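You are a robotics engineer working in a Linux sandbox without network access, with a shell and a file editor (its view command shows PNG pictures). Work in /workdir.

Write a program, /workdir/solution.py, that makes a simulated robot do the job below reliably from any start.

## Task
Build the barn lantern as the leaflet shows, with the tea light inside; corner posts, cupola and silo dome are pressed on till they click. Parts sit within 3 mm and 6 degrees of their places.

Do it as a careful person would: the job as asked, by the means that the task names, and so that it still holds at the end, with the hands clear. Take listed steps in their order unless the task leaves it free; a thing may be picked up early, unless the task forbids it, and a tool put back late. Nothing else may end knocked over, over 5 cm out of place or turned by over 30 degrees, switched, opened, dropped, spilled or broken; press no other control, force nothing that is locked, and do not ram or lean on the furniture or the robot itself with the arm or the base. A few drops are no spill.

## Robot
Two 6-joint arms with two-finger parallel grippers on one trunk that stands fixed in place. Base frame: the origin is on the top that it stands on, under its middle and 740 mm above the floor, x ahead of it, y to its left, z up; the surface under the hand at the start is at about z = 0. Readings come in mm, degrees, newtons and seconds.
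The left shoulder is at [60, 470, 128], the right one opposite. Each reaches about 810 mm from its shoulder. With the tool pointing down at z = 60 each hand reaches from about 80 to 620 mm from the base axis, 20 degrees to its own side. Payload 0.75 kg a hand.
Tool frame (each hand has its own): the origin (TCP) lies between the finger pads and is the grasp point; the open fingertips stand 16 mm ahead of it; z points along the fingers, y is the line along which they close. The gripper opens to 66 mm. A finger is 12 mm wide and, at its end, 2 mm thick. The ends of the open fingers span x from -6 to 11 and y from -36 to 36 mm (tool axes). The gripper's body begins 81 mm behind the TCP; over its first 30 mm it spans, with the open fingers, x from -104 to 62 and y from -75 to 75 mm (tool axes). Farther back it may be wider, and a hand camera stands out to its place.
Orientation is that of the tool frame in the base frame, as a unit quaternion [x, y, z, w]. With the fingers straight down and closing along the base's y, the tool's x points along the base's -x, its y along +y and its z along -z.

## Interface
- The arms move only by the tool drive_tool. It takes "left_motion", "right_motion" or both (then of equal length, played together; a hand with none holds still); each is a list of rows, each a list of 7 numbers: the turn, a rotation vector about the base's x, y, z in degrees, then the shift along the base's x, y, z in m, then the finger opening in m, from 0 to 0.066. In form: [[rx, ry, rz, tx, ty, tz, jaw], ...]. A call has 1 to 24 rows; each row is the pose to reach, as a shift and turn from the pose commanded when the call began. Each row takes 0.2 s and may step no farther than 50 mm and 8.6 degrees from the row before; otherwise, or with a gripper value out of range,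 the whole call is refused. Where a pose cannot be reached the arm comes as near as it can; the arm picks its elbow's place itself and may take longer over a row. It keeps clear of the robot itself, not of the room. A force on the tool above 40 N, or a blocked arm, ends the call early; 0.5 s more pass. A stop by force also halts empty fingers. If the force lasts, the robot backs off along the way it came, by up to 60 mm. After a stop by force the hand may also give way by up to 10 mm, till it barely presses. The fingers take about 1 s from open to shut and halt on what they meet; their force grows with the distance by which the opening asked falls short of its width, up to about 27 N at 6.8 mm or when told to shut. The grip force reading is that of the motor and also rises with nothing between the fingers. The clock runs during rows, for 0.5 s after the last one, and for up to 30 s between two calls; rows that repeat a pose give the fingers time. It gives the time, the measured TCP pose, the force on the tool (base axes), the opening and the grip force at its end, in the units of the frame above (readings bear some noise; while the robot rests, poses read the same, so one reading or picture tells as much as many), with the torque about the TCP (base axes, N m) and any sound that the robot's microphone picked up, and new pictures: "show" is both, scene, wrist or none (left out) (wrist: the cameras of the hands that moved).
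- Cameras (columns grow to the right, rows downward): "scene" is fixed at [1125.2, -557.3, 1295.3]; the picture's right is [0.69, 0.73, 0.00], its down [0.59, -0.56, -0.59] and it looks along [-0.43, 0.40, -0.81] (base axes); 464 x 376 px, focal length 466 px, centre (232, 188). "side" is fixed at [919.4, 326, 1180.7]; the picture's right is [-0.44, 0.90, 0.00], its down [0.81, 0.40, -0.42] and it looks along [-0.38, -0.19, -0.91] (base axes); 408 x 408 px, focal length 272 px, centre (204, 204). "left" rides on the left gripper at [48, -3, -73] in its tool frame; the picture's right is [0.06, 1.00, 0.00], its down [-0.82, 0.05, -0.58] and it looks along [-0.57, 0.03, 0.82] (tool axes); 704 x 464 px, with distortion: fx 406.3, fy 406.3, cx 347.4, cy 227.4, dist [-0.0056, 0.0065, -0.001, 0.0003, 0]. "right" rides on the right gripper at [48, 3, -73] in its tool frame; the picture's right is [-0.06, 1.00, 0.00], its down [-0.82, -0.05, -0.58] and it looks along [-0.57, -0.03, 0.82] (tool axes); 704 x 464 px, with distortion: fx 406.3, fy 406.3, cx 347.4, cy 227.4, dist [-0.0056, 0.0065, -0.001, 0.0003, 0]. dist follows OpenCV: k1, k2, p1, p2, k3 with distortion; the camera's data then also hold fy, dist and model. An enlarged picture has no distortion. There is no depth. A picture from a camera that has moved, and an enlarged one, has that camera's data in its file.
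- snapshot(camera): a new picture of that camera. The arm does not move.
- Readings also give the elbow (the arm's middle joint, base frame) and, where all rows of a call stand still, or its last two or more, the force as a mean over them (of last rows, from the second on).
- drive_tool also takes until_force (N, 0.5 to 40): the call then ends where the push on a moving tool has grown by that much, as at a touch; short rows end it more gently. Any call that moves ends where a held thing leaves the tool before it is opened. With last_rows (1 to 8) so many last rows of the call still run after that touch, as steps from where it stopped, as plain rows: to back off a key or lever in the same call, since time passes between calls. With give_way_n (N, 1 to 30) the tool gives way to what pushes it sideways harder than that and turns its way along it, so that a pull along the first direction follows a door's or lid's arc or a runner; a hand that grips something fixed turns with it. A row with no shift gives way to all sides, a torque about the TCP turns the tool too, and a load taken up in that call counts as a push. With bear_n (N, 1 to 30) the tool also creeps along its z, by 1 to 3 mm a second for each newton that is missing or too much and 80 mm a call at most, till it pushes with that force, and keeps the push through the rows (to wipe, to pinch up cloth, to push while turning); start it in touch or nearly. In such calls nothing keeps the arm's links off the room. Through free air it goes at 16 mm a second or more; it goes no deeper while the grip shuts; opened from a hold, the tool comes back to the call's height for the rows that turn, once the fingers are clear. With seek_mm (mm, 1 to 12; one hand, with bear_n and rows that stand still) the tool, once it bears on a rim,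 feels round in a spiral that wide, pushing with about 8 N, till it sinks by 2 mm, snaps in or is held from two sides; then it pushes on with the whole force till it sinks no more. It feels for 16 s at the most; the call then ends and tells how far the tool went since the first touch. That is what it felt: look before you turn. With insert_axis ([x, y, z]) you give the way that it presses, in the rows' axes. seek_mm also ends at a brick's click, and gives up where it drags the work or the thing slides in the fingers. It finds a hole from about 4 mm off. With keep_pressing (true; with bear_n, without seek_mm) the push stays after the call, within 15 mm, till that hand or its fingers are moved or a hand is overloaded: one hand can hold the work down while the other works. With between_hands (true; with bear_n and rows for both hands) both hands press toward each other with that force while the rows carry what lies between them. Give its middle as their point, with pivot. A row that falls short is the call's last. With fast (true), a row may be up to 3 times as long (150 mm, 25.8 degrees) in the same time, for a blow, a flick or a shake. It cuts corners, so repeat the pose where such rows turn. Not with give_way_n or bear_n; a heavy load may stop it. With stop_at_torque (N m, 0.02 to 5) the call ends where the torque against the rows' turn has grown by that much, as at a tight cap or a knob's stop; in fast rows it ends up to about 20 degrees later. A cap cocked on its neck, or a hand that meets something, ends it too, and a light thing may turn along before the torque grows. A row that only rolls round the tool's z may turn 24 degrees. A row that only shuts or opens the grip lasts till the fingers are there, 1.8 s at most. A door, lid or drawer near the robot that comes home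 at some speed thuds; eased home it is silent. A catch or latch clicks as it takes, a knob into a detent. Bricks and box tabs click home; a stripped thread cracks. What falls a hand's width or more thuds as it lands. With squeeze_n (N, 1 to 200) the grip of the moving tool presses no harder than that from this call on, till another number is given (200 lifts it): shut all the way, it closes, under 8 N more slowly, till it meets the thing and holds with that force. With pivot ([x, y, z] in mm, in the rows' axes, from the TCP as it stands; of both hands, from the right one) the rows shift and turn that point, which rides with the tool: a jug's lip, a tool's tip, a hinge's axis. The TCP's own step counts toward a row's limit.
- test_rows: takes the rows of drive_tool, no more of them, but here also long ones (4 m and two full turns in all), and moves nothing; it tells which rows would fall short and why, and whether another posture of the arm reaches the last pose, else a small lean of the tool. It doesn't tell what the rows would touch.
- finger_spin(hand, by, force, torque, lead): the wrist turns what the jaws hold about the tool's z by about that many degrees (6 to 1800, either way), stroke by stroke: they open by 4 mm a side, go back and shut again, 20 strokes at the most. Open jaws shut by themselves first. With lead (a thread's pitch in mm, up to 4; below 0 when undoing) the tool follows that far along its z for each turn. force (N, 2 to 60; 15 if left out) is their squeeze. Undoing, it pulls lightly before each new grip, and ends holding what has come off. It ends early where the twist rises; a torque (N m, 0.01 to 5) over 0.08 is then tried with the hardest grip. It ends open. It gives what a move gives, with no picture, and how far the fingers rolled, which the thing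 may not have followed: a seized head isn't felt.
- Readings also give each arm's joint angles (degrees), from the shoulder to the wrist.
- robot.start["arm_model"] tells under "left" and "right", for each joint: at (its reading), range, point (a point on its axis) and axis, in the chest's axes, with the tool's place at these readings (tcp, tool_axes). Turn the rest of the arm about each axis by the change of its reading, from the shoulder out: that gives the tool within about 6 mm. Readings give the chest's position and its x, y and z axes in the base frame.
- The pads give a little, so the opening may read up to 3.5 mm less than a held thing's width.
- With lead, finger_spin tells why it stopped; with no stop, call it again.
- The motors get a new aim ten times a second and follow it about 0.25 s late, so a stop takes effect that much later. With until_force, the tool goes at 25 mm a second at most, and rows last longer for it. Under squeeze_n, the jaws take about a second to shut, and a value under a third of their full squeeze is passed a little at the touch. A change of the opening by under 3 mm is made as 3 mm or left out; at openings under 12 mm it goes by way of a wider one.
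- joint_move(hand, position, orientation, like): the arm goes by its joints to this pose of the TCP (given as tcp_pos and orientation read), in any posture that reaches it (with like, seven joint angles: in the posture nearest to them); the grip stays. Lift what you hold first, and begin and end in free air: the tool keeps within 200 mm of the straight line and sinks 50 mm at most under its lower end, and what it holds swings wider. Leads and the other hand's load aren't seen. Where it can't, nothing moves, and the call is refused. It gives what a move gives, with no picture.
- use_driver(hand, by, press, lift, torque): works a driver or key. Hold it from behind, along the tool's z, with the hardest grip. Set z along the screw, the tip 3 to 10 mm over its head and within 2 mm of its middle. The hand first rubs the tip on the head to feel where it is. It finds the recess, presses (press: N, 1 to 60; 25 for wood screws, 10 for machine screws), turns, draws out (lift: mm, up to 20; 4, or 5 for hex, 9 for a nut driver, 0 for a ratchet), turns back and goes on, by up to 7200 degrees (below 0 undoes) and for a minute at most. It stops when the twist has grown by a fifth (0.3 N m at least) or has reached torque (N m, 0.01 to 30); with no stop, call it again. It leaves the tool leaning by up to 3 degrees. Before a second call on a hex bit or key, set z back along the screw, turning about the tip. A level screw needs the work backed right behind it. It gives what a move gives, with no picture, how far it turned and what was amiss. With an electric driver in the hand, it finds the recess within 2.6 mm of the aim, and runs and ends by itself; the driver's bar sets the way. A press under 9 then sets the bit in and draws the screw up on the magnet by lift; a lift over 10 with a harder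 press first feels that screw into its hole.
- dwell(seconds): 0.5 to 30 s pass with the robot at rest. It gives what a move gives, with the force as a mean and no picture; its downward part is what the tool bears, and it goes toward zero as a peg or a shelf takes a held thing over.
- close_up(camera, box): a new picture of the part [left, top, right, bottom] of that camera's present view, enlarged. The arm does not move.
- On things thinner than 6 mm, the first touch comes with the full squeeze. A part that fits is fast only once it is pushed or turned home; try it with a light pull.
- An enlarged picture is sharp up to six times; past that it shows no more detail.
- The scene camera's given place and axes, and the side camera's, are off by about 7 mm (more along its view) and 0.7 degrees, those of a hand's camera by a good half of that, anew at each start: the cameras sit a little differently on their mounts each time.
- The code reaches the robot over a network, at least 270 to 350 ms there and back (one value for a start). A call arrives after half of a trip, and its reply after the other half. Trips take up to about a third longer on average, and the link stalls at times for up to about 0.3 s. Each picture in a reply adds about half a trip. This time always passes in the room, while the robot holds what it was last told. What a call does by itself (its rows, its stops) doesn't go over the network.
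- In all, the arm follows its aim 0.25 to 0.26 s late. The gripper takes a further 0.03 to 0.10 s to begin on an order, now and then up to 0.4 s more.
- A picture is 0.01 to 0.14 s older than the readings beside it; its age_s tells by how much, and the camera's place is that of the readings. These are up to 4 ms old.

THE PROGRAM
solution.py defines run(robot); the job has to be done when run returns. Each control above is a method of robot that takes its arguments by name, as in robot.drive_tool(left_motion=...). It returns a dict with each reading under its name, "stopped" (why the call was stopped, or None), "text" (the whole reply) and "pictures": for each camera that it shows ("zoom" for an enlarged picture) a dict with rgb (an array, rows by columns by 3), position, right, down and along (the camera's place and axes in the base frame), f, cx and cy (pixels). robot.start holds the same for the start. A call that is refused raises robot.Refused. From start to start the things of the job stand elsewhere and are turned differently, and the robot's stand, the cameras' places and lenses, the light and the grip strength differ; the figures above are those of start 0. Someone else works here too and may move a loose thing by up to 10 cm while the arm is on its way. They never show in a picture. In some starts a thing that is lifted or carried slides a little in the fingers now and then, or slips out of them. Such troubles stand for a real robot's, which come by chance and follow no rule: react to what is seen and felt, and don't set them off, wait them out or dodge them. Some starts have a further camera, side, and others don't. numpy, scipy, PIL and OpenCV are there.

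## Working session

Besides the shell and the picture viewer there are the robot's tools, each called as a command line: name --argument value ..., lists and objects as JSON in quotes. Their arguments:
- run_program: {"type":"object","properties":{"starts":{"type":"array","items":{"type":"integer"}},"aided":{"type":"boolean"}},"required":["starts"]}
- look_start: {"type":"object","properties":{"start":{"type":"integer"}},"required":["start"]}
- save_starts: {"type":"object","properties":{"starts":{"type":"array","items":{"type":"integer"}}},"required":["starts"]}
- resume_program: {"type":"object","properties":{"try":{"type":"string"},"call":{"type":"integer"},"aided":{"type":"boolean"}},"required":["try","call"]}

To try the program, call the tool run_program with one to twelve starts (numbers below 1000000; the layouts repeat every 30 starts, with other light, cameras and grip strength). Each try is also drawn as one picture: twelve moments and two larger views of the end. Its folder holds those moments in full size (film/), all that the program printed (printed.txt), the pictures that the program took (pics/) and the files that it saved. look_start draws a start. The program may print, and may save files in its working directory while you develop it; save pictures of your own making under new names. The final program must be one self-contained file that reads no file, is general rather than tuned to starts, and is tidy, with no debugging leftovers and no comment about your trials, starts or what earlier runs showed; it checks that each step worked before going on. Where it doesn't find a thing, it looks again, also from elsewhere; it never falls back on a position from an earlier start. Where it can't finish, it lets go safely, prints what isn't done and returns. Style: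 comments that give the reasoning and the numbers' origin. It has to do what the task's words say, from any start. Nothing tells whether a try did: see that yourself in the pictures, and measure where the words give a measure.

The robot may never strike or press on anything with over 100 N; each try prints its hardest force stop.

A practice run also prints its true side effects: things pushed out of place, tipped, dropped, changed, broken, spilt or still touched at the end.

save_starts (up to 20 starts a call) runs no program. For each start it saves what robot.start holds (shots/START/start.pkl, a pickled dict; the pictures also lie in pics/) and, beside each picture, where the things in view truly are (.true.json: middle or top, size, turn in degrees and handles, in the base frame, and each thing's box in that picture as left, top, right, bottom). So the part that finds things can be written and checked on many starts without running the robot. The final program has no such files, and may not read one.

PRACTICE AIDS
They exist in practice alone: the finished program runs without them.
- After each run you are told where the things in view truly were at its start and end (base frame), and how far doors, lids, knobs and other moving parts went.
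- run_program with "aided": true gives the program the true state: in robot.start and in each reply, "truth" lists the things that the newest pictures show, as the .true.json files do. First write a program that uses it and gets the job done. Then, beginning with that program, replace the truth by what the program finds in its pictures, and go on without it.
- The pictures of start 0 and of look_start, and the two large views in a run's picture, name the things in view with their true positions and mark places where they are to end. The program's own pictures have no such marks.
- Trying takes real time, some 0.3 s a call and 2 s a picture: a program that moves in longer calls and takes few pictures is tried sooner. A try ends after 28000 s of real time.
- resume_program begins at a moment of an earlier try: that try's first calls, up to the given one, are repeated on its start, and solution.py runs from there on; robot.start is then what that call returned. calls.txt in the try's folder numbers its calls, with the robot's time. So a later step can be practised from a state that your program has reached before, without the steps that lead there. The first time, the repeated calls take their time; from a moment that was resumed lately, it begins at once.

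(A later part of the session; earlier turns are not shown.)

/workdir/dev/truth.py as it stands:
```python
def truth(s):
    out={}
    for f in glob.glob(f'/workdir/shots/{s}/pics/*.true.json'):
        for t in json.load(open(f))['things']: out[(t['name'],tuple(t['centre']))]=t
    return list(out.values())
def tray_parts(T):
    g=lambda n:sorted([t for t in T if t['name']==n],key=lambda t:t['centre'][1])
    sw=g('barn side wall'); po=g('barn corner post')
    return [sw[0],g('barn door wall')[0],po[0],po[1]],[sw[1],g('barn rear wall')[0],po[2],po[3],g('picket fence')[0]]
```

View /workdir/tmp/a171.jpg

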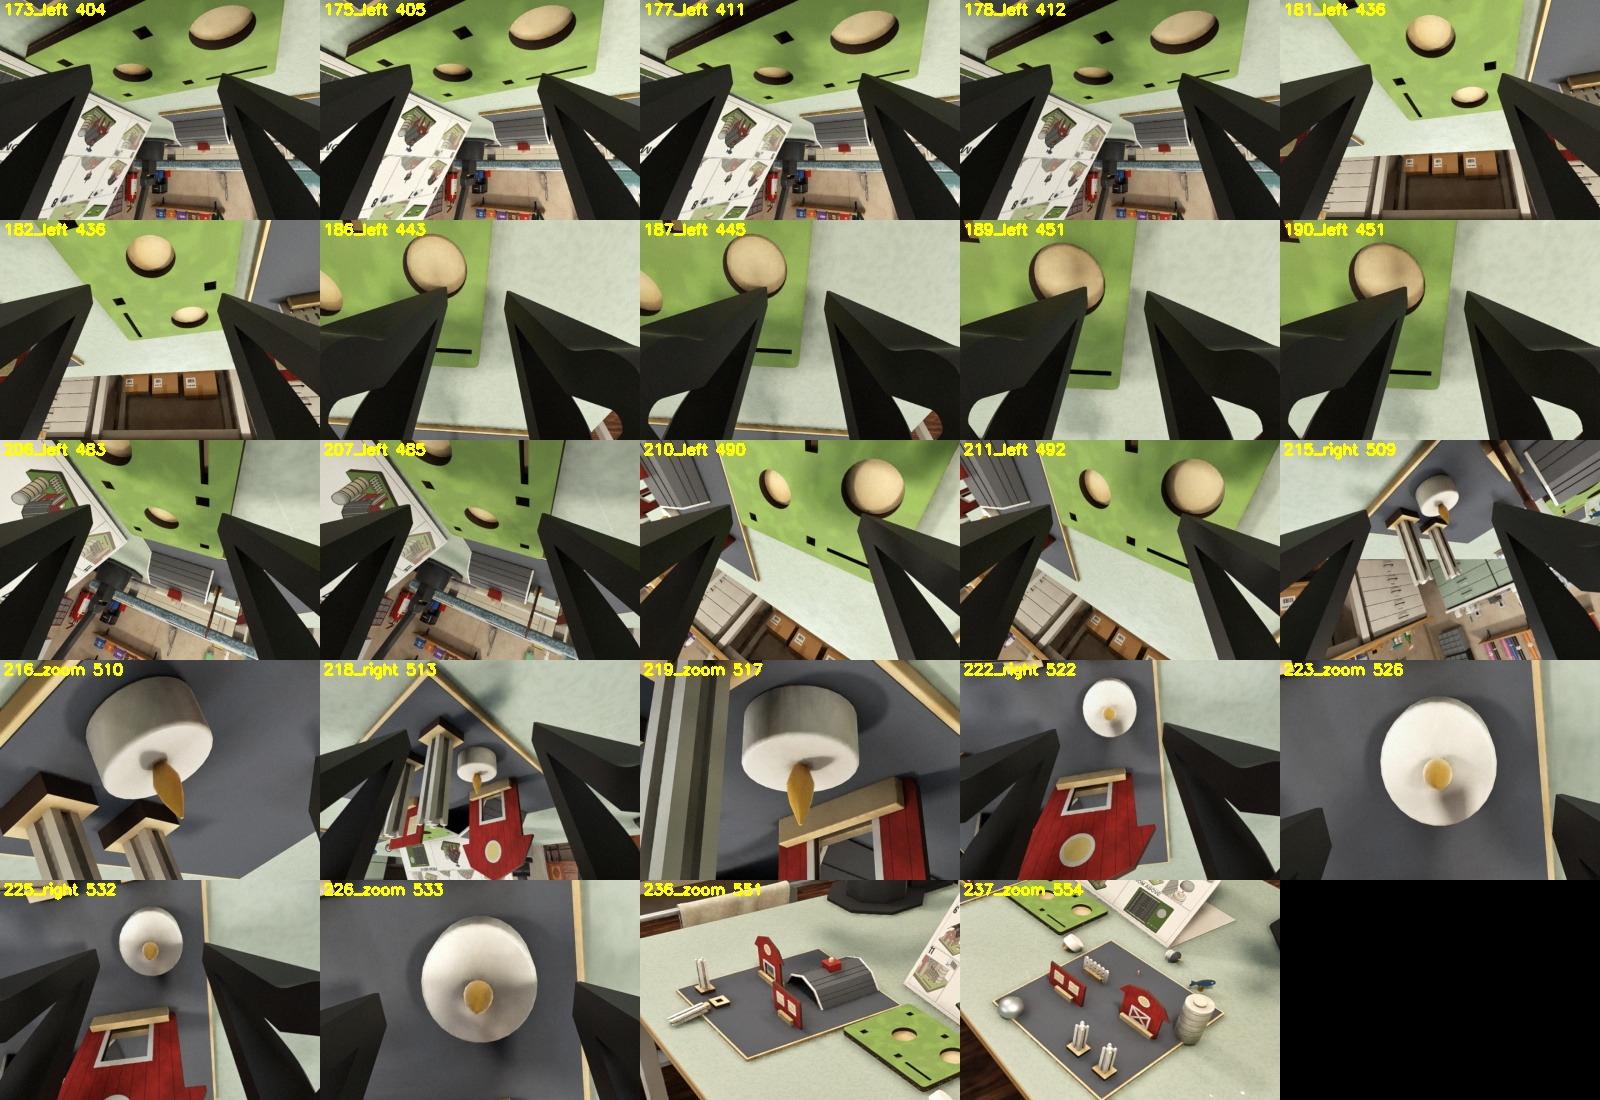

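View /workdir/tmp/b171.jpg

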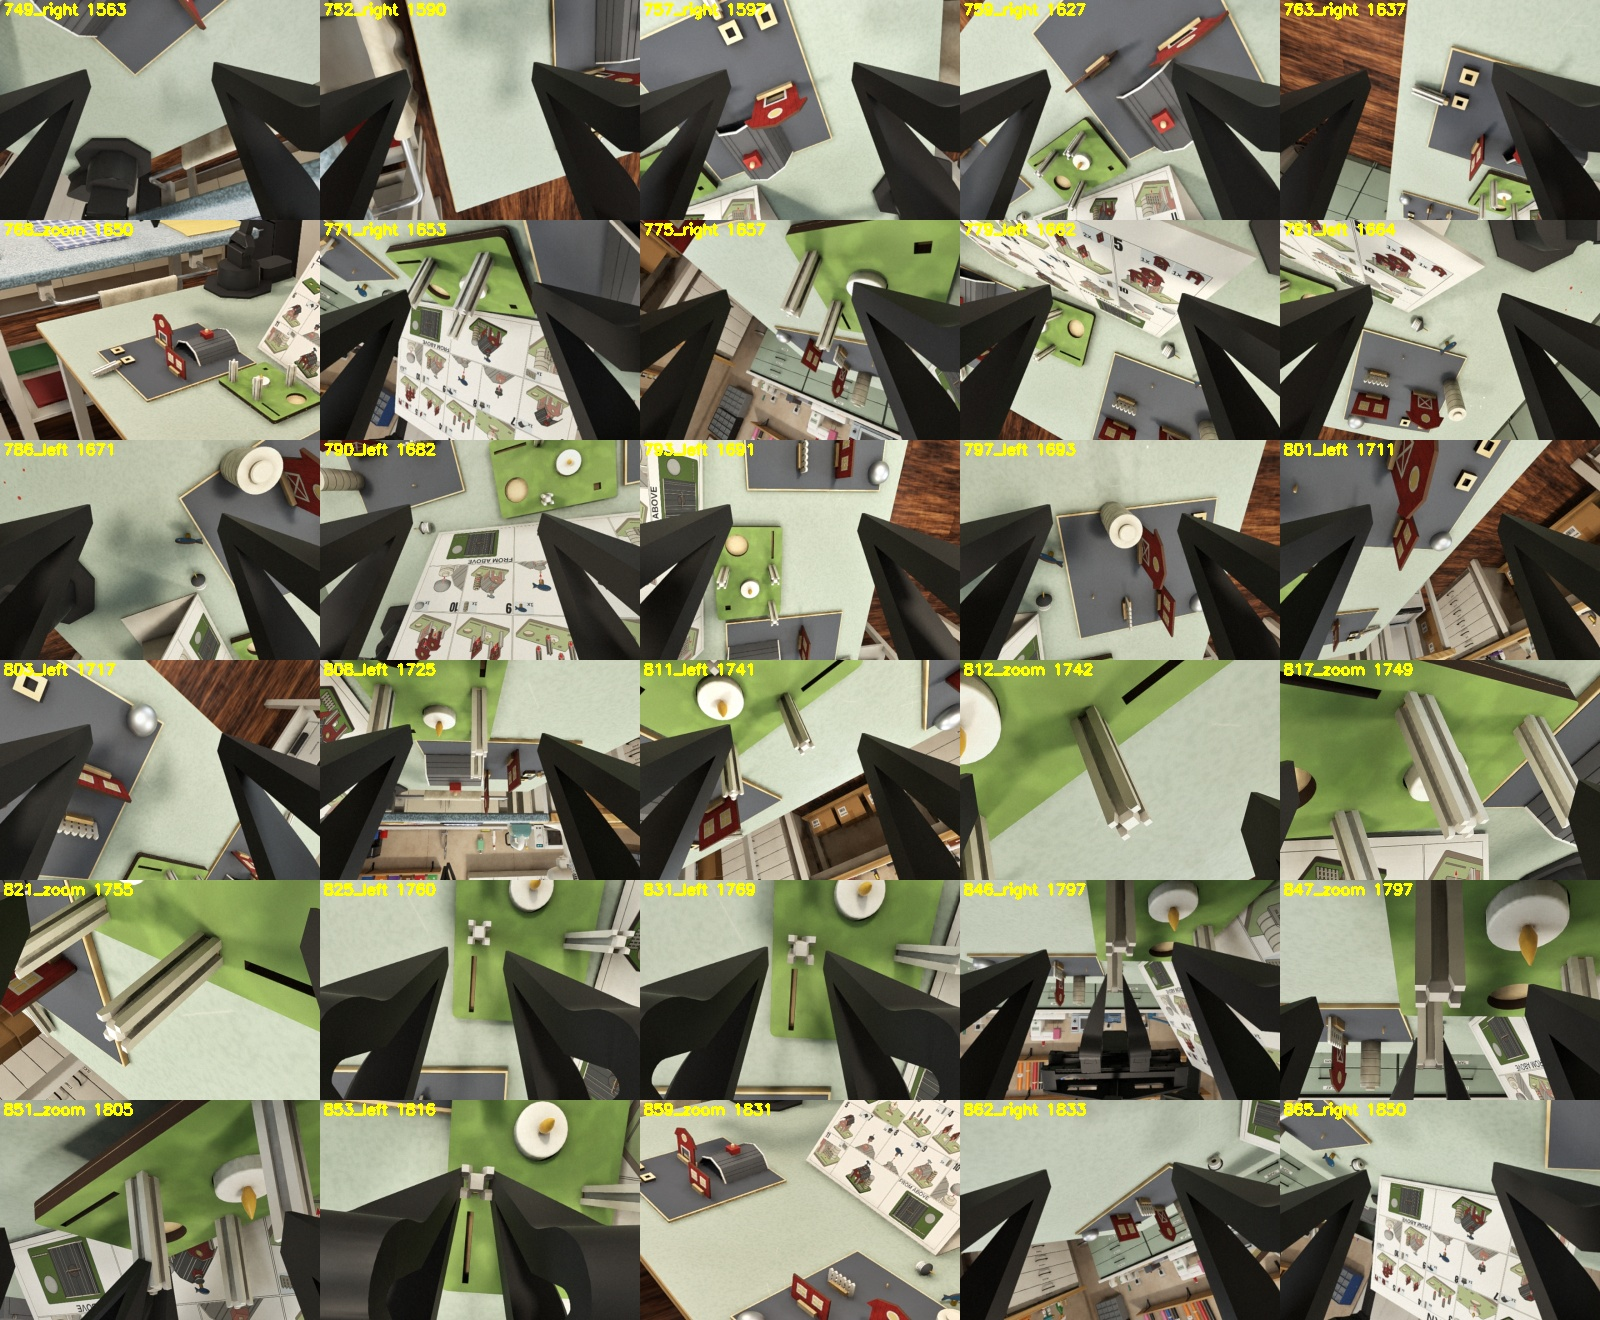

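```bash
cd /workdir && cat src/03_parts.py
```

```text
# ----------------------------------------------------------------------------
# The kit and the robot as shapes. All sizes were measured in enlarged pictures.
# A part's origin is the middle of its foot.
# ----------------------------------------------------------------------------

YARD = 14.3                # height of the base's top
FELT = 8.0                 # height of a tray's top
BARN = -28.0               # the barn's middle on the base, along x
HOLES = oblong(84, 92, BARN)
SILO_AT, FENCE_AT = (62, 22), (62, -48)


def base_shape():
    s = Shape()
    corners = np.roll(oblong(184, 124), 2, 0)
    outline = np.vstack([circle(6, x, y, 12)[np.arange(3 * i, 3 * i + 4) % 12] for i, (x, y) in enumerate(corners)])
    s.prism(outline, 0, YARD, drawn=False)
    for figure in [outline, circle(19.7, BARN), circle(21.7, *SILO_AT), oblong(57, 4.8, *FENCE_AT),
                   *[oblong(10.6, 10.6, *hole) for hole in HOLES]]:
        s.paint(figure, shift(0, 0, YARD))
    return s.finish(10)


def tea_light_shape():
    s = Shape()
    s.lathe((18, 0), (19, 1.4), (19, 16.3), (17.8, 17.5), crease=False)
    s.lathe((2.2, 17.5), (4.4, 23), (3, 30), (0.4, 37), crease=False)
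    s.ring(18.7, 16.7)
    return s.finish()


def post_shape():
    s = Shape()
    s.loft((oblong(7.6, 7.6), 0), (oblong(10, 10), 2), (oblong(10, 10), 8.5))
    s.loft((oblong(8.6, 8.6), 8.5), (oblong(8.6, 8.6), 69.5), (oblong(5.6, 5.6), 72.5))
    rib, tip = span(2.4, 7, 2.4, 7), span(3.9, 7, 3.9, 7)
    for yaw in (0, 90, 180, 270):
        s.loft((rib, 8.5), (rib, 69.5), (tip, 72.5), T=turn("z", yaw))
    return s.finish()


def side_wall_shape():
    s = Shape()
    s.board(mirrored([(39.8, 0), (41.3, 3), (41.3, 64)]), figures=[oblong(22, 24, x, 38) for x in (-18, 18)])
    return s.finish()


def gable_shape(door):
    s = Shape()
    wall, gable = [(35.8, 0), (37.3, 3), (37.3, 64.5)], [(48.8, 64.5), (48.8, 66.3), (34, 90), (0, 104)]
    s.board(mirrored(wall + gable), [mirrored(wall), mirrored(gable)], [circle(11, 0, 76), door])
    return s.finish()


def roof_shape():
    s = Shape()
    edge = np.array([(0, 45.3), (34, 31.3), (54.3, 0), (56.7, 1.6), (36, 33.7), (0, 48.5)])
    slabs = [edge[i] * (side, 1) for i in ([0, 1, 4, 5], [1, 2, 3, 4]) for side in (-1, 1)]
    s.board(mirrored(edge), slabs, half=59)
    for side, y, i in itertools.product((-1, 1), (-56, 56), (3, 4)):  # where the white trim ends
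        (x0, z0), (x1, z1) = edge[i], edge[i + 1]
        normal = unit((side * (z1 - z0), 0, x0 - x1))
        s.draw((side * x0, y, z0), (side * x1, y, z1), normal, normal, True)
    s.prism(oblong(24, 24), 43.6, 60.5)
    s.lathe((4, 60.5), (4, 67.5), (3, 69))
    return s.finish(7)


def cupola_shape():
    s = Shape()
    s.lathe((11, 0), (11, 15))
    s.lathe((14, 15), (14, 16.5), (2, 25))
    s.lathe((1.5, 25), (1.5, 35.2), (0.3, 37.2), crease=False)
    for z in (4, 5, 7, 8, 10, 11):
        s.ring(11.15, z)
    return s.finish(4)


def vane_shape():
    s = Shape()
    a = np.radians(np.linspace(-166, 166, 25))
    body = np.c_[5.4 + 17 * np.cos(a), 21.5 + 8.5 * np.sin(a)]
    tail = np.array([body[-1], (-22.3, 29.3), (-19.6, 21.5), (-22.3, 13.7), body[0]])
    s.board(np.vstack([body, tail[1:4]]), [body, tail], [circle(1.6, 15.6, 23.5, 12)])
    s.lathe((5, 0), (5, 13))
    return s.finish(4)


def silo_shape():
    s = Shape()
    s.lathe((20, 0), (21, 1.5), (21, 92.2))
    s.lathe((10, 92.2), (10, 97.7), (8.5, 99.2))
    for z, edge in itertools.product((21, 37, 53, 69, 85), (-0.7, 0.7)):
        s.ring(21.2, z + edge)
    return s.finish(6)


def dome_shape():
    s = Shape()
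    s.lathe((22.2, 0), *[(22.2 * np.cos(a), 9 + 14 * np.sin(a)) for a in np.radians(np.arange(0, 89, 11))],
            crease=False)
    return s.finish()


def fence_shape():
    s = Shape()
    pickets = [(x + dx, z) for x in (24.5, 14.7, 4.9)
               for dx, z in ((3.5, 31), (3.5, 35), (0, 39), (-3.5, 35), (-3.5, 31))]
    foot = [(26.8, 0), (28, 2)]
    s.board(mirrored(foot + pickets[1:]), [mirrored(foot + [(28, 35), (24.5, 39)])],
            [oblong(3, height, x, z) for x in steps(19.6, 9.8) for height, z in ((6.2, 13), (7.3, 23.5))])
    return s.finish()


def tray_layout(side):
    """What stands in the holders of the left (1) or the right (-1) tray, and where."""
    things = [("side wall", 35, -67), ("rear wall" if side > 0 else "door wall", -5, 60),
              ("post", 105, 38), ("post", 105, 93)] + [("fence", -40, -72)] * (side > 0)
    return [(name, flat(x, side * y, FELT, 90)) for name, x, y in things]


def tray_shape(side):
    s = Shape()
    s.prism(oblong(290, 260), 0, FELT, drawn=False)
    s.paint(oblong(284, 254), shift(0, 0, FELT))
    for name, T in tray_layout(side):
        if name == "post":
            s.prism(oblong(26, 26), 0, 9, T=T)
        else:
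            for y in (-6, 6):
                s.prism(oblong(42 if name in ("side wall", "fence") else 64, 7, 0, y), 0, 11.5, T=T)
    if side > 0:
        s.prism(oblong(3, 3, -105, -25), FELT, FELT + 12, drawn=False)  # a pin meant for the vane
    return s.finish(20)


def leaflet_shape():
    """An A3 sheet that leans back from the origin. Its grid repeats, so the dark pictures in it are drawn too."""
    s = Shape()
    s.loft((span(-190, 2, -210, 210), 0), (span(-160, -150, -210, 210), 265), drawn=False)
    for figure in (span(-210, 210, 0, 299), span(-200, 200, 94, 182), span(71, 169, 11, 79), circle(11, 152, 56),
                   [(-198, 217), (-179, 233), (-126, 220), (-142, 199)]):
        s.paint(figure, shift(0, 0, 4) @ turn("y", 60) @ turn("z", 90))
    return s.finish(20)


def finger_shape(side):
    """A finger whose tip lies against the plane y = 0. Only the wedge at its end is drawn."""
    s = Shape()
    tip, neck, bulge, root = [(span(*box) * (1, side), z) for box, z in (
        ((-1.3, 8.7, -0.1, 1.45), 16), ((-13.6, 15.3, 3.3, 16.7), -18),
        ((-24, 31, 5, 26), -46), ((-18, 24, 6, 27), -72))]
    s.loft(tip, neck, crease=False)
    s.lines = s.lines[s.lines[:, [2, 5]].max(1) > 0]
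    s.loft(neck, bulge, root, drawn=False)
    return s.finish(6)


def blocks(*boxes, spacing=16):
    s = Shape()
    for *outline, low, high in boxes:
        s.prism(span(*outline), low, high, drawn=False)
    return s.finish(spacing)


FINGERS = {side: finger_shape(side) for side in (-1, 1)}
# The rail in two steps, the motor, the wrist, the camera, and a bracket opposite.
PALM = blocks((-20, 23, -77, 77, -90, -68), (-34, 32, -77, 77, -101, -87), (-41, 16, -32, 32, -135, -100),
              (-38, 38, -38, 38, -225, -135), (30, 63, -24, 24, -93, -70), (-111, -40, -26, 26, -140, -95))
FOREARM = blocks((-25, 75, -45, 45, -45, 45), (75, 160, -22, 22, -22, 22), (160, 316, -30, 30, -28, 28))
UPPER_ARM = blocks((60, 306, -25, 25, -5, 72))
PAD = np.array([3.7, 0.0, 13.0])  # the fingers flare, so they pinch here, just behind their ends


# A place on a part where the fingers can pinch it: the turn of their closing line from its y, its width
# there, a cost, how much farther than usual the fingers reach past it, and their lean toward its x.
# Deep is better, as parts may slide.
Pinch = collections.namedtuple("Pinch", "at yaw width cost depth lean", defaults=(0, 0, 0))
Grasp = collections.namedtuple("Grasp", "tool width opening")  # the tool's pose in the part's frame


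class Kind:
    """One sort of part: its shape, how it is pinched, how it may lie and how it goes into its seat.

    ways: in so many turns about its upright it fits alike. entry: how deep it goes in.
    falls: the turns from upright in which it can come to rest. stands: it needs no holder.
    hue: a strong colour at its middle, in degrees.
    clicks: for a part that is pressed on, the height at which the fingertips press it and their gap.
    """
    ROUND = 24

    def __init__(self, shape, ways, entry, pinches, falls, stands=True, clicks=None, hue=None):
        self.shape, self.ways, self.entry = shape, ways, entry
        self.stands, self.clicks, self.hue = stands, clicks, hue
        self.rests = [np.eye(4)] + [turn(axis, degrees) for axis, degrees in falls]
        self.spins = np.array([turn("z", 360 * i / ways) for i in range(ways)])
        # One row for each way of holding it; the poses in a row differ by turns that leave the part alike.
        rows = [(pose(at) @ turn("y", lean) @ turn("z", yaw + flip) @ turn("y", 180 - slant) @ pose(depth * UP - PAD),
                 width, cost, slant) for at, yaw, width, cost, depth, lean in pinches
                for flip in (0, 180)[:1 + ways % 2] for slant in steps(140, 5)]
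        tools, self.widths, self.costs, self.slants = map(np.array, zip(*rows))
        self.tools = self.spins @ tools[:, None]

    def grasp(self, row, way):
        return Grasp(self.tools[row, way], self.widths[row], min(1.1 * self.widths[row] + 14, 66))


def board_kind(shape, entry, deep, shallow, aside):
    """A 4 mm board. It is pinched at the height deep, or else at the height shallow, there also to one side."""
    pinches = [Pinch((0, 0, deep), 0, 4)]
    pinches += [Pinch((x, 0, shallow), 0, 4, 0.5 + abs(x) / 40) for x in (0, -aside, aside)]
    return Kind(shape, 2, entry, pinches, [("x", 90)], stands=False)


KIT = {
    # The base is pinched by the rims between its recesses and its edge.
    "base": Kind(base_shape(), 1, 0, [Pinch((62, 55.9, 12.5), 0, 24.3), Pinch((90.9, 22, 12.5), 90, 14.3),
                                      Pinch((BARN, 43.9, 12.5), 0, 48.3), Pinch((BARN, -43.9, 12.5), 0, 48.3)], []),
    "tea light": Kind(tea_light_shape(), Kind.ROUND, 8,
                      [Pinch((0, 0, 13.5), 0, 38), Pinch((0, 0, 15.5), 0, 38, 0.4), Pinch((0, 0, 24.5), 0, 8.8, 1.5)],
                      [("y", 90), ("y", 133)], hue=38),
    "post": Kind(post_shape(), 4, 8.5, [Pinch((0, 0, 56), 0, 14), Pinch((0, 0, 62), 0, 14, 0.5)], [("y", 89)],
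                 stands=False, clicks=(72.5, 0)),
    "side wall": board_kind(side_wall_shape(), 64, 50, 57, 15),
    "rear wall": board_kind(gable_shape(span(-19, 19, 10, 48)), 64, 91, 81, 20),
    "door wall": board_kind(gable_shape(span(-19.5, 19.5, 0, 45.5)), 64, 91, 81, 20),
    "roof": Kind(roof_shape(), 2, 12,
                 [Pinch((0, 0, 51), 90, 24), Pinch((0, 0, 54), 90, 24, 0.6), Pinch((0, 0, 54.5), 0, 24, 0.7)],
                 [("x", 90), ("y", 123), ("y", 135)]),
    "cupola": Kind(cupola_shape(), Kind.ROUND, 8.5, [Pinch((0, 0, 14.5), 0, 28, 0, 4), Pinch((0, 0, 13.5), 0, 28, 0.4)],
                   [("y", 78), ("y", 124)], clicks=(21.5, 14)),
    # The fish is pinched by its flanks, or from nose to tail with a lean that lays one finger on both tips of the
    # tail. Lying, it offers only its hub, so that pinch is forgiven some of the cost of the flat hand which it needs.
    "vane": Kind(vane_shape(), 1, 12.5,
                 [Pinch((3, 0, 21), 0, 4), Pinch((0, 0, 23), 0, 4, 0.3), Pinch((0, 0, 21.5), 90, 44.5, 1, 8, 7),
                  Pinch((0, 0, 5.5), 90, 10, -2.5), Pinch((0, 0, 5.5), 90, 10, -2, -1)],
                 [("x", 99), ("x", -99)], hue=207),
    "silo": Kind(silo_shape(), Kind.ROUND, 8, [Pinch((0, 0, 76), 0, 42), Pinch((0, 0, 62), 0, 42, 0.3, 6)],
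                 [("y", 90)]),
    "dome": Kind(dome_shape(), Kind.ROUND, 7, [Pinch((0, 0, z), 0, 44.4, (z - 5.5) / 5) for z in (5.5, 7, 8.5)],
                 [("y", 180)], clicks=(22.3, 14)),
    "fence": board_kind(fence_shape(), 8, 23, 25, 14),
}

# The leaflet's steps in their order: for each part, what it sits on and where in that thing's frame.
LEAFLET = [
    [("tea light", "base", shift(BARN, 0, YARD - 8))],
    [("post", "base", shift(*hole, YARD - 8.5)) for hole in HOLES],
    [("side wall", "base", flat(BARN + x, 0, YARD, 90)) for x in (-42, 42)],
    [("rear wall", "base", shift(BARN, 46, YARD)), ("door wall", "base", shift(BARN, -46, YARD))],
    [("roof", "base", shift(BARN, 0, 73))],
    [("cupola", "roof", shift(0, 0, 60.5))],
    [("vane", "cupola", flat(0, 0, 24.8, 180))],
    [("silo", "base", shift(*SILO_AT, YARD - 8))],
    [("dome", "silo", shift(0, 0, 92.2))],
    [("fence", "base", shift(*FENCE_AT, YARD - 8))],
]
```

```bash
cd /workdir && cat dev/sim.py; cat dev/lie.py | head -50; cat dev/resume.py; cat dev/fake.py
```

```text
# offline planner: the Builder's own fill_one with moves replaced by teleports
exec(open('/workdir/dev/fake.py').read())
tilt=lambda T:angle_between(T[:3,2],-UP)
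def carry(s,p):
    d='%s:%s%.1f/w%.0f/%.0f>%.0f'%(p.part.name[:4],p.hand.name[0],p.cost,p.grasp.width,tilt(p.part.world@p.grasp.tool),tilt(p.seat.world@p.spin@p.grasp.tool))
    p.part.put(p.seat.world)
    if p.seat in s.bench.seats: p.seat.clicked=bool(p.seat.kind.clicks); p.seat.fill(p.part); out.extend([d]*int(p.cost>float(os.environ.get('TH',3))))
    else: out.append('(%s%s%s)'%('EARLY '*(p.part.name!=s.bench.next_seats()[0].name),d,' PERCH%.0f'%yaw_of(p.seat.home@turn('z',180)) if p.seat.parent else ''))
def mb(s):
    b=s.bench; M,s.base_to_move=base_moves(b)
    if M: b.base.local=M[-1][2][-1].copy(); b.base.local[2,3]=0; out.append('[%s %s->%.0f,%.0f,%.0f]'%(b.next_seats()[0].name[:4],''.join(m[0].name[0].upper() if m[2][0,2,3] else m[0].name[0] for m in M),*b.base.local[:2,3],yaw_of(b.base.local)))
Builder.carry_out=carry; Builder.move_base=mb; Eyes.gauge=Eyes.inspect=lambda *a:True
def ld(n,w):
    b=pickle.load(open(f'/workdir/tmp/sim_{n}_{w}.pkl','rb'))
    for p in b.parts+b.seats+[b.base]: p.kind=KIT[p.name]; p.shape=p.kind.shape
    return b
for n in map(int,sys.argv[1:]):
    B=Builder.__new__(Builder); B.bench=b=fake_bench(n%100,n//100); B.eyes=Eyes.__new__(Eyes); B.eyes.bench=b; B.base_to_move=True; t0=time.time(); out=[]
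    for h in b.hands: h.robot=h.camera=None
    while seats:=b.next_seats():
        pickle.dump(b,open(f'/workdir/tmp/sim_{n}_{seats[0].name[:4].strip()}{len(seats)}.pkl','wb'))
        try: B.fill_one(seats)
        except (Setback,ValueError) as e:
            if 0<b.daring and out.count('dare')<6: out.append('dare'); continue
            b.daring=0
            out.append('FAIL %s'%e); p=b.loose(seats[0].name)[0]; p.put(seats[0].world); seats[0].clicked=True; seats[0].fill(p)
    print(n,' '.join(out),'%.0fs %dMB'%(time.time()-t0,__import__('resource').getrusage(0).ru_maxrss//1024),flush=True)
# lie.py NAME K layouts... : plans for the part lying at random places
exec(open('/workdir/dev/fake.py').read())
tilt=lambda T:angle_between(T[:3,2],-UP)
def upto(n,name):
    f=f'/workdir/data/stance_{n}.pkl'
    if not os.path.exists(f):
        b=fake_bench(n); M=base_moves(b)[0]
        if M: b.base.local=M[-1][2][-1].copy(); b.base.local[2,3]=0
        pickle.dump([(t.local,t.known) for t in (b.base,b.leaflet,*b.trays.values(),*b.parts)],open(f,'wb'))
    b=Bench(FakeRobot(n))
    for h in b.hands: h.q=h.rest.copy(); h.frame.local=h.tool
    for t,(T,k) in zip((b.base,b.leaflet,*b.trays.values(),*b.parts),pickle.load(open(f,'rb'))): t.local,t.known=T,k
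    for s,p in zip(b.seats,b.parts):
        if s.name==name: return b,s,p
        p.put(s.world,s.parent); s.part=p
def pin(p): return '%.0f'%p.grasp.width
if not os.environ.get('LIB'):
  name,K=sys.argv[1],int(sys.argv[2])
  for n in map(int,sys.argv[3:]):
    b,s,part=upto(n,name); s0=s; rng=np.random.default_rng(n); home=part.middle if part.known else np.array([300,280,0]); part.known=True
    for k in range(K):
        while 1:
            c=home+(s.middle-home)*rng.uniform()*(k%2)+rng.normal(0,20,3); c[2]=b.ground(c[None])[0]
            part.local=pose(c)@resting(part.shape,turn('z',rng.uniform(0,360))@part.kind.rests[rng.integers(1,len(part.kind.rests))])
            if separation([part],[t for t in b.things() if t is not part and t not in b.flats()])>10 and separation([part],b.flats())>-.5 and np.ptp(b.ground(apply(part.world,part.shape.corners)))==0: break
        t0=time.time(); out=[]; s=first_seat(b,part,s0); p=best_plan(b,part,part.world,s)
        for _ in range(3):
            D=detours(b,part,s) if p.cost>AWKWARD else []
            if not D or cheapest(D).cost+.7>p.cost: break
            d=cheapest(D); out.append('(%.1f via %s%.1f w%s %.0f>%.0f)'%(p.cost,d.hand.name[0],d.cost,pin(d),tilt(part.world@d.grasp.tool),tilt(d.seat.world@d.spin@d.grasp.tool))); part.local=d.seat.world; s=first_seat(b,part,s0); p=best_plan(b,part,part.world,s)
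        print(n,c.round(),*out,'%s%.1f w%s %.0f>%.0f'%(p.hand.name[0],p.cost,pin(p),tilt(part.world@p.grasp.tool),tilt(s.world@p.spin@p.grasp.tool)) if p.cost<HOPELESS else 'HOPELESS','then %.0f: %.1f'%(yaw_of(inv(s0.world)@s.world),best_plan(b,part,s.world,s0).cost) if s is not s0 else '','%.0fs'%(time.time()-t0),flush=True)
# resume.py run:call ... [stop=expr]  -> builds solution.py for resume_program
import sys,pickle,zlib,base64,os
SS=[];extra=''
for a in sys.argv[1:]:
    if a.startswith('stop='): extra+='STOP_AFTER=lambda s,p:%s\n'%a[5:]; continue
    if a.endswith('.py'): extra+=open(a).read(); continue
    r,n=a.split(':'); SS.append((int(n),pickle.load(open(f'runs/{r}/states.pkl','rb'))[int(n)]))
open('tmp/res.py','w').write(('RESUME=%r\n'%base64.b64encode(zlib.compress(pickle.dumps(SS))).decode() if SS else '')+extra)
os.system('./build.sh dev/hook.py tmp/res.py')
exec(open('/workdir/dev/lib.py').read()); exec(open('/workdir/dev/truth.py').read())
NAMES={'barn rear wall':'rear wall','led tea light':'tea light','barn silo':'silo','barn door wall':'door wall','barn cupola':'cupola','picket fence':'fence','fish weather vane':'vane','barn side wall':'side wall','silo dome':'dome','barn corner post':'post','barn roof':'roof'}
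class FakeRobot:
    Refused=ValueError
    def __init__(s,n): s.start=pickle.load(open(f'/workdir/shots/{n}/start.pkl','rb'))
def fake_bench(n,seed=0):
    rng=np.random.default_rng(seed*100+n); r=FakeRobot(n); b=Bench(r); T=truth(n)
    for h in b.hands: h.q=h.rest.copy(); h.frame.local=h.tool
    t=[t for t in T if 'base' in t['name']][0]; b.base.local=flat(*t['centre'][:2],0,t['yaw']); b.base.known=True
    for side,ts in zip((-1,1),tray_parts(T)):
        w=ts[0]; b.trays[side].local=flat(*w['centre'][:2],FELT,w['yaw'])@inv(tray_layout(side)[0][1]); b.trays[side].known=True
    for t in T:
        if t['name'] in NAMES:
            p=[p for p in b.parts if p.name==NAMES[t['name']] and not p.known][0]; p.known=True
            R=turn('z',t['yaw']+180*(p.name=='vane'))
            if t['tilt']>2: R=turn('z',rng.uniform(0,360))@turn('x' if p.name=='vane' else 'y',t['tilt']) if p.name!='roof' else R
            p.local=pose(t['centre'])@R@pose(-p.shape.middle)
    p=r.start['pictures']['scene']; v=View(p,Frame(camera_pose(p))); fl=[15,15,.01,.01,.01,5]
    e=search([v],b.base,[turn('z',yaw_of(b.base.local))],b.base.local[:3,3]+lattice(steps(60,6),steps(60,6),[0]),fl,[],6)[0][2][:3,3]-b.base.local[:3,3]
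    b.leaflet.local=pose(-e)@search([v],b.leaflet,[turn('z',y) for y in steps(30,3)],lattice(290+steps(130,7),steps(220,7),[0]),fl,[],6,250)[0][2]; b.leaflet.known=True
    if os.environ.get('MIX'):
        REL=pickle.load(open('/workdir/data/rel.pkl','rb'))
        loose=[p for p in b.parts if p.kind.stands]
        for p in loose: p.known=False
        for p in sorted(loose,key=lambda p:-p.shape.radius):
            keep=p.local; tray=b.trays[-1 if p.name in('roof','tea light') else 1]
            for _ in range(3000):
                c=apply(tray.world,REL[p.name][rng.integers(20)]+rng.normal(0,15,3)); c[2]=b.ground(c[None])[0]
                p.local=pose(c)@resting(p.shape,turn('z',rng.uniform(0,360))@p.kind.rests[int(p.name=='cupola')])
                if 240<c[0]<690 and separation([p],[t for t in b.things() if t not in b.trays.values()])>{'tea light':19,'dome':24}.get(p.name,13) and separation([p],b.flats())>-.5 and np.ptp(b.ground(apply(p.world,p.shape.corners)))==0: break
            else: p.local=keep
            p.known=True
    for name in os.environ.get('LIE','').split(','):
      for p in b.loose(name or '-'):
        home=p.middle
        for _ in range(300 if p.known else 0):
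            c=home+rng.normal(0,12,3); c[2]=b.ground(c[None])[0]
            p.local=pose(c)@resting(p.shape,turn('z',rng.uniform(0,360))@p.kind.rests[rng.integers(1,len(p.kind.rests))])
            if separation([p],[t for t in b.things() if t is not p and t not in b.flats()])>3 and separation([p],b.flats())>-.5 and np.ptp(b.ground(apply(p.world,p.shape.corners)))==0: break
    return b
def plan_view(b,extra=(),s=.5):
    im=np.full((int(800*s),int(1300*s),3),255,'u1')
    for bodies,col in ((b.things(),(0,0,0)),(extra,(0,0,255))):
        for t in bodies:
            for p in t.shape.pieces:
                P=apply(t.world,p); cv2.polylines(im,[cv2.convexHull((np.c_[650-P[:,1],780-P[:,0]]*s*8).astype(np.int32))],1,col,1,cv2.LINE_AA,3)
    return im
```

```bash
cd /workdir && awk '$1>=195 && $1<=245' runs/041_start171/calls.txt | awk '{printf "%s:%.1f:%s ", $1,$2,substr($4,1,2)} END{print ""}'; grep -v -E "^[0-9]+ [0-9.]+ s (drive_tool|snapshot|close_up|joint_move)$" runs/041_start171/calls.txt | head; cat dev/replay.py; python3 - <<'E'
import cv2,numpy as np
d='runs/041_start171/pics/'
a=cv2.imread(d+'236_zoom.png'); b=cv2.imread(d+'237_zoom.png'); c=cv2.imread(d+'763_right.png'); e=cv2.imread(d+'225_right.png')
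r=lambda x:cv2.resize(x,(704,500),interpolation=cv2.INTER_CUBIC)
cv2.imwrite('tmp/c171.jpg',np.vstack([np.hstack([r(a),r(b)]),np.hstack([r(c[100:300,200:480]),r(e)])]))
E
```

```text
195:458.7:dr 196:460.8:dr 197:465.4:dr 198:467.4:dr 199:473.1:dr 200:475.6:dr 201:476.7:jo 202:477.1:cl 203:477.7:cl 204:480.3:dr 205:482.6:dr 206:482.9:sn 207:485.0:dr 208:485.4:sn 209:489.2:dr 210:489.6:sn 211:491.6:dr 212:492.0:sn 213:496.1:dr 214:496.5:cl 215:509.4:dr 216:509.8:sn 217:512.2:dr 218:512.6:sn 219:517.1:dr 220:517.4:sn 221:522.2:dr 222:522.5:sn 223:526.4:dr 224:526.8:sn 225:532.3:dr 226:532.6:sn 227:535.0:dr 228:535.3:sn 229:539.0:dr 230:539.4:sn 231:543.9:dr 232:544.3:sn 233:546.4:dr 234:546.7:sn 235:551.0:dr 236:551.4:sn 237:553.8:dr 238:554.2:sn 239:560.1:dr 240:561.4:dr 241:561.8:cl 242:596.8:dr 243:597.2:sn 244:602.5:dr 245:602.9:sn 
exec(open('/workdir/dev/fake.py').read())
class Replay:
    class Refused(Exception): pass
    def __init__(s,run):
        s.L=loadlog('/workdir/runs/'+run); s.i=0; s.start=s.get(0)
    def get(s,i):
        e=dict(s.L[i]); e['pictures']={c:dict(p,rgb=cv2.imread(p['file'])[...,::-1].copy()) for c,p in e['pics'].items() if 'file' in p}; return e
    def __getattr__(s,n):
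        def f(**k):
            s.i+=1; e=s.get(s.i)
            assert e['what']==n,(s.i,e['what'],n)
            return e
        return f
class Loose(Replay):
    """serves the pictures in their order, whatever moves are asked for"""
    def __getattr__(s,n):
        def f(**k):
            j=next(j for j in range(s.i+1,len(s.L)) if s.L[j]['pics'])
            if 'camera' not in k: return s.get(max(i for i in range(j) if 'left_tcp_pos' in s.L[i]))
            assert s.L[j]['cam']==k['camera'],(j,s.L[j]['cam'],k); s.i=j; return s.get(j)
        return f
```

View /workdir/tmp/c171.jpg

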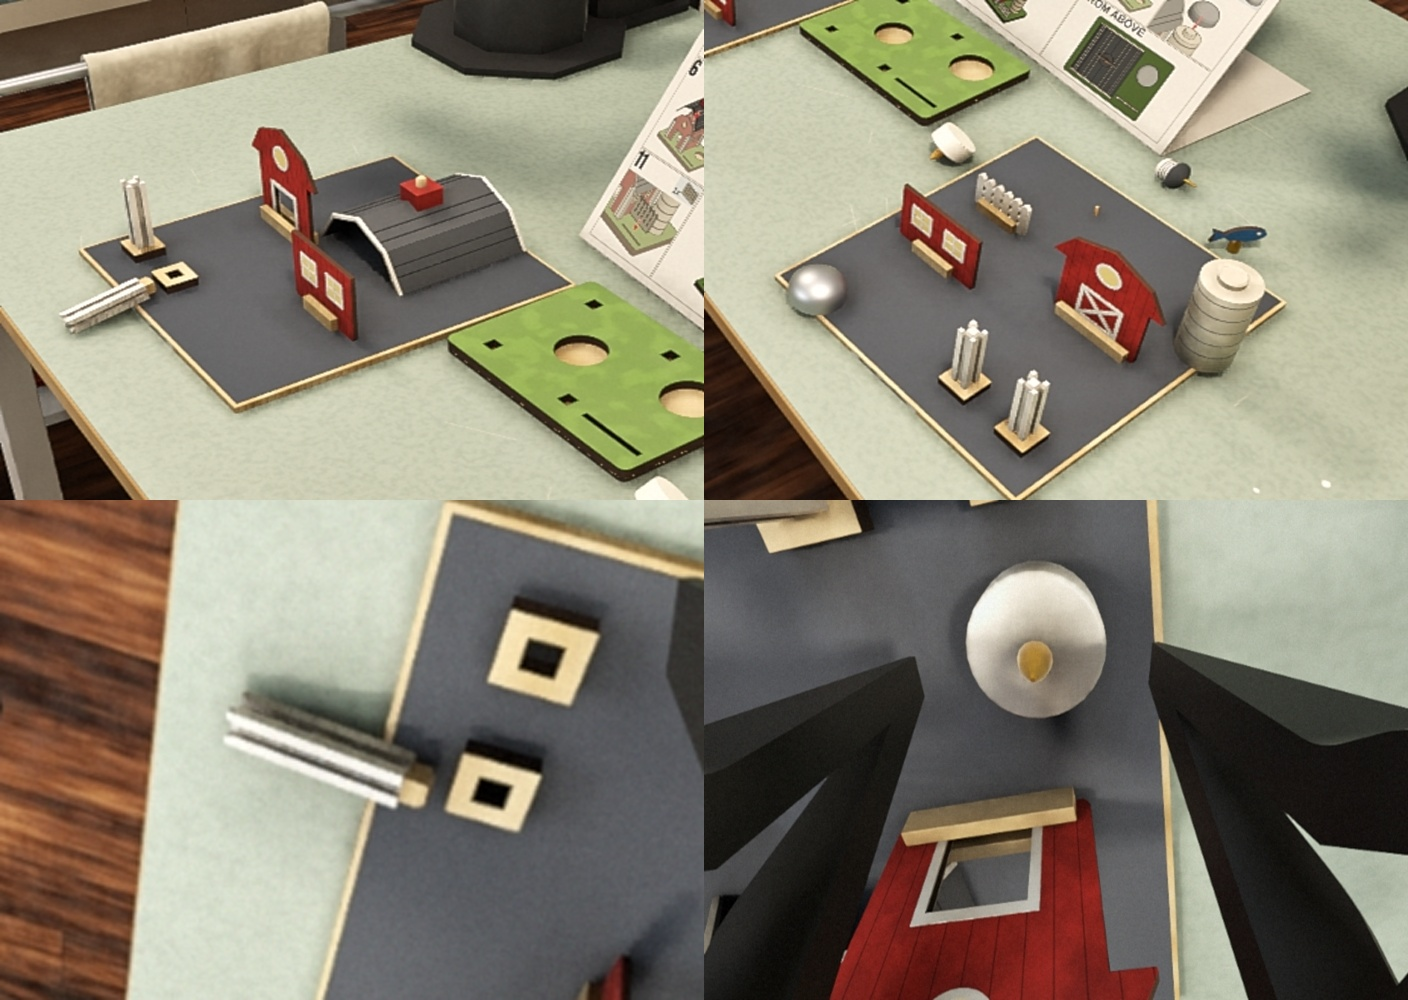

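```bash
cd /workdir && sed -n '150,315p' src/04_fit.py; grep -n "def resting" -A6 src/*.py
```

```text
                c, s = np.float32(np.cos(a)), np.float32(np.sin(a))
                across = np.sqrt(np.abs(c * c * xx + 2 * c * s * xy + s * s * yy))
                along = np.sqrt(np.abs(s * s * xx - 2 * c * s * xy + c * c * yy))
                g = np.clip(across - 2 * along - 0.8, 0, None)
                g = cv2.dilate(g / (g + 4), np.ones((2 * slack - 1,) * 2, np.uint8))
                # Amid clutter an edge is met by chance, so it counts for less there.
                g = cv2.GaussianBlur(g, (0, 0), 0.6 * slack) - 0.6 * cv2.blur(g, (8 * slack + 9,) * 2)
                maps.append(np.pad(np.int8(100 * g[::stride, ::stride][1:-1, 1:-1]), 1))
            self.maps[slack] = np.array(maps)
        return self.maps[slack], stride

    def tinted(self, points, hue):
        """Which points are seen within about 7 mm of a strong colour with this hue, in degrees."""
        h, s, v = cv2.split(cv2.cvtColor(self.smooth / 255, cv2.COLOR_RGB2HSV))
        mask = np.uint8((np.abs(wrap(h - hue)) < 22) & (s > 0.4) & (v > 0.12))
        mask = cv2.dilate(mask, np.ones((int(14 * self.scale(self.on_plane(self.size / 2, 0)[0])) + 1,) * 2, np.uint8))
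        columns, rows = np.clip(self.project(points), 0, self.size - 1).astype(int).T
        return mask[rows, columns] > 0

    def bins(self, normals):
        return np.round(np.arctan2(normals[:, 1], normals[:, 0]) * self.BINS / np.pi).astype(int) % self.BINS


def coloured(views, points, hue, share, bodies):
    """Which points have this hue in more than that share of the views that show them."""
    tints = np.array([view.tinted(points, hue) for view in views])
    some = tints.any(0)
    some[some] = sum(view.shows(points[some], bodies) * (tint[some] - share) for view, tint in zip(views, tints)) > 0
    return some


def scan(views, body, T, shifts, slack, bodies=None, shown=None):
    """How well the body's lines lie within slack mm of edges, at pose T plus each shift.

    Over small shifts the bodies hide the same lines; else shown tells for each view and shift whether it is in sight.
    """
    total, count = np.zeros(len(shifts)), np.full(len(shifts), 15.0 * len(views) ** 0.5)
    for view, there in zip(views, shown or np.ones((len(views), len(shifts)), bool)):
        if there.any():
            ghost = Frame(pose(shifts[there].mean(0)) @ T, None, body.shape)
            P, _, normals = view.outline(ghost, bodies, 3, 60 if shown else 150)
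            maps, stride = view.edge_maps(int(np.clip(round(slack * view.scale(ghost.middle)), 1, 8)))
            C, (height, width), centre = view.camera.world, maps.shape[1:], np.float32(view.centre / stride + 0.5)
            near = np.float32(apply(inv(C) @ T, P)) + np.float32(shifts[there] @ C[:3, :3])[:, None]
            depth = np.maximum(near[..., 2], 10) / np.float32(view.f[0] / stride)
            u = np.clip((near[..., 0] / depth + centre[0]).astype(int), 0, width - 1)
            v = np.clip((near[..., 1] / depth + centre[1]).astype(int), 0, height - 1)
            total[there] += maps.take((view.bins(normals) * height + v) * width + u).sum(1) / 100
            count[there] += len(P)
    return total / count


def fit(views, seen, free, bodies=(), slack=(3.0, 1.0)):
    """Moves the free frames until the seen bodies' lines lie on edges in all views.

    free maps each frame to how well it is known: six deviations (mm, degrees) about its own axes.
    slack gives for each round how far, in mm, a line may lie from its edge. Every point weighs all
    edges near it, ever more narrowly, so that shadows and clutter lose their pull.
    Returns for each seen body and view the number of points, and the share that lie on an edge.
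    """
    column = {f: slice(6 * i, 6 * i + 6) for i, f in enumerate(free)}
    start = {f: f.local.copy() for f in free}
    # Sizes are known only to some tenths of a millimetre, so a small thing's size says little about its distance.
    swell = np.zeros(len(seen))
    prior = 1 / np.r_[np.ravel(list(free.values())), [0.3 / body.shape.radius ** 1.15 for body in seen]] ** 2
    report = {}
    for reach_mm in slack:
        sets = []
        for view, (k, body) in itertools.product(views, enumerate(seen)):
            P, uv, normals = view.outline(body, bodies)
            report[body, view] = (0, 0.0)
            if len(P) >= 4:
                reach = int(np.clip(reach_mm * view.scale(body.middle), 3, 60))
                offsets, strengths = view.edges_across(uv, normals, reach)
                sets.append((view, k, P, normals, (uv * normals).sum(1)[:, None] + offsets, strengths, reach))
        for step in range(7):
            H = np.diag(prior)
            g = -prior * np.concatenate([untwist(inv(start[f]) @ f.local) for f in free] + [swell])
            for view, k, P, normals, edges, strengths, reach in sets:
                body, C = seen[k], view.camera.world
                W = apply(body.world, P + swell[k] * (P - body.shape.middle))
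                Pc = apply(inv(C), W)
                miss = edges - (view.pixels(Pc) * normals).sum(1)[:, None]
                width = max(0.9, 0.15 * view.f[0] / Pc[0, 2], reach * 0.6 ** (step + 1))
                like = strengths * np.exp(-0.5 * (miss / width) ** 2)
                share = like / (like.sum(1, keepdims=True) + 0.12)
                weight = share.sum(1)
                error = (share * miss).sum(1) / (weight + 1e-9)
                # Neighbouring points err alike, hence the extra 1.5 pixels.
                weight = weight / (width + 1.5) ** 2
                n = normals * view.f / Pc[:, 2:]
                pull = np.c_[n, -(n * Pc[:, :2]).sum(1) / Pc[:, 2]] @ C[:3, :3].T
                J = np.zeros((len(P), len(prior)))
                J[:, k - len(seen)] = (pull * (W - body.middle)).sum(1)
                for sign, frame in ((1, body), (-1, view.camera)):
                    for f in set(frame.chain()) & set(free):
                        F = f.world
                        J[:, column[f]] += sign * np.c_[pull @ F[:3, :3],
                                                        np.radians(np.cross(W - F[:3, 3], pull)) @ F[:3, :3]]
                H += J.T @ (J * weight[:, None])
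                g += J.T @ (weight * error)
                near = np.abs(miss) < max(1.6, 0.25 * view.f[0] / Pc[0, 2])
                report[body, view] = (len(P), float(((strengths > 0.15) & near).any(1).mean()))
            change = np.linalg.solve(H, g)
            swell += change[-len(seen):]
            for f in free:
                f.local = f.local @ twist(change[column[f]])
    return report


def tally(report, bodies):
    counts = np.array([v for (body, _), v in report.items() if body in bodies] + [(6, 0.0)])
    return counts[:, 0].sum(), counts.prod(1).sum()


def agreement(report, *bodies):
    """The share of the bodies' lines that fit found on edges; few points count for less."""
    points, hits = tally(report, bodies)
    return hits / points


def refuted(report, *bodies, below=0.45):
    """Whether enough of the bodies should have been in sight to say that they are not there."""
    points, hits = tally(report, bodies)
    return points > 60 and hits < below * points


def cameras_of(views):
    """The hands' cameras as free frames, with the play that the calibration leaves them."""
    return {view.camera.parent: (0.6, 0.6, 0.6, 0.2, 0.2, 0.2) for view in views if view.camera.parent}


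def refit(views, body, T, play, bodies, slack):
    """Fits the body from pose T on, with play given in the table's axes. Returns agreement and pose."""
    pivot = Frame(pose(apply(T, body.shape.middle)))
    ghost = Frame(inv(pivot.world) @ T, pivot, body.shape)
    cameras = {frame: frame.local for frame in cameras_of(views)}
    report = fit(views, [ghost], {pivot: play, **cameras_of(views)}, [b for b in bodies if b is not body], slack)
    for frame in cameras:  # the match may be a false one, so the cameras keep their poses
        frame.local = cameras[frame]
    return agreement(report, ghost), ghost.world


Match = collections.namedtuple("Match", "sharpness agreement pose")


def search(views, body, turns, places, play, bodies, slack, tile=130.0, tries=6):
    """Tries the body with each turn at each place, fits the likeliest and returns them, best first."""
    hints, others = [], [b for b in bodies if b is not body]
    tiles = np.floor((places[:, :2] - places[:, :2].min(0)) / tile) @ (1, 1000)
    for here in (places[tiles == t] for t in np.unique(tiles)):
        sight = {"bodies": others}
        if np.ptp(places, axis=0).max() > 45:
            big = body.shape.radius > 100  # then enough of it shows even if its middle is hidden
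            sight = {"shown": [view.shows(here + apply(turns[0], body.shape.middle), others) | big for view in views]}
        for R in turns:
            scores = scan(views, body, R, here, slack, **sight)
            hints.append((scores.max(), pose(here[scores.argmax()]) @ R))
    matches, tried = [], []
    for _, T in sorted(hints, key=lambda hint: -hint[0]):
        corners = apply(T, body.shape.corners)
        if len(tried) < tries and all(np.abs(corners - other).max() > 4 * slack for other in tried):
            tried.append(corners)
            share, T = refit(views, body, T, play, bodies, (2 * slack, slack, slack / 2))
            matches.append(Match(scan(views, body, T, np.zeros((1, 3)), 0, others)[0], share, T))
    return sorted(matches, key=lambda match: -match.sharpness * match.agreement)
src/02_shape.py:146:def resting(shape, R):
src/02_shape.py-147-    """The pose, turned by R, in which a shape lies on the plane z = 0 with its middle over the origin."""
src/02_shape.py-148-    return shift(*-apply(R, shape.middle)[:2], -apply(R, shape.corners)[:, 2].min()) @ R
```

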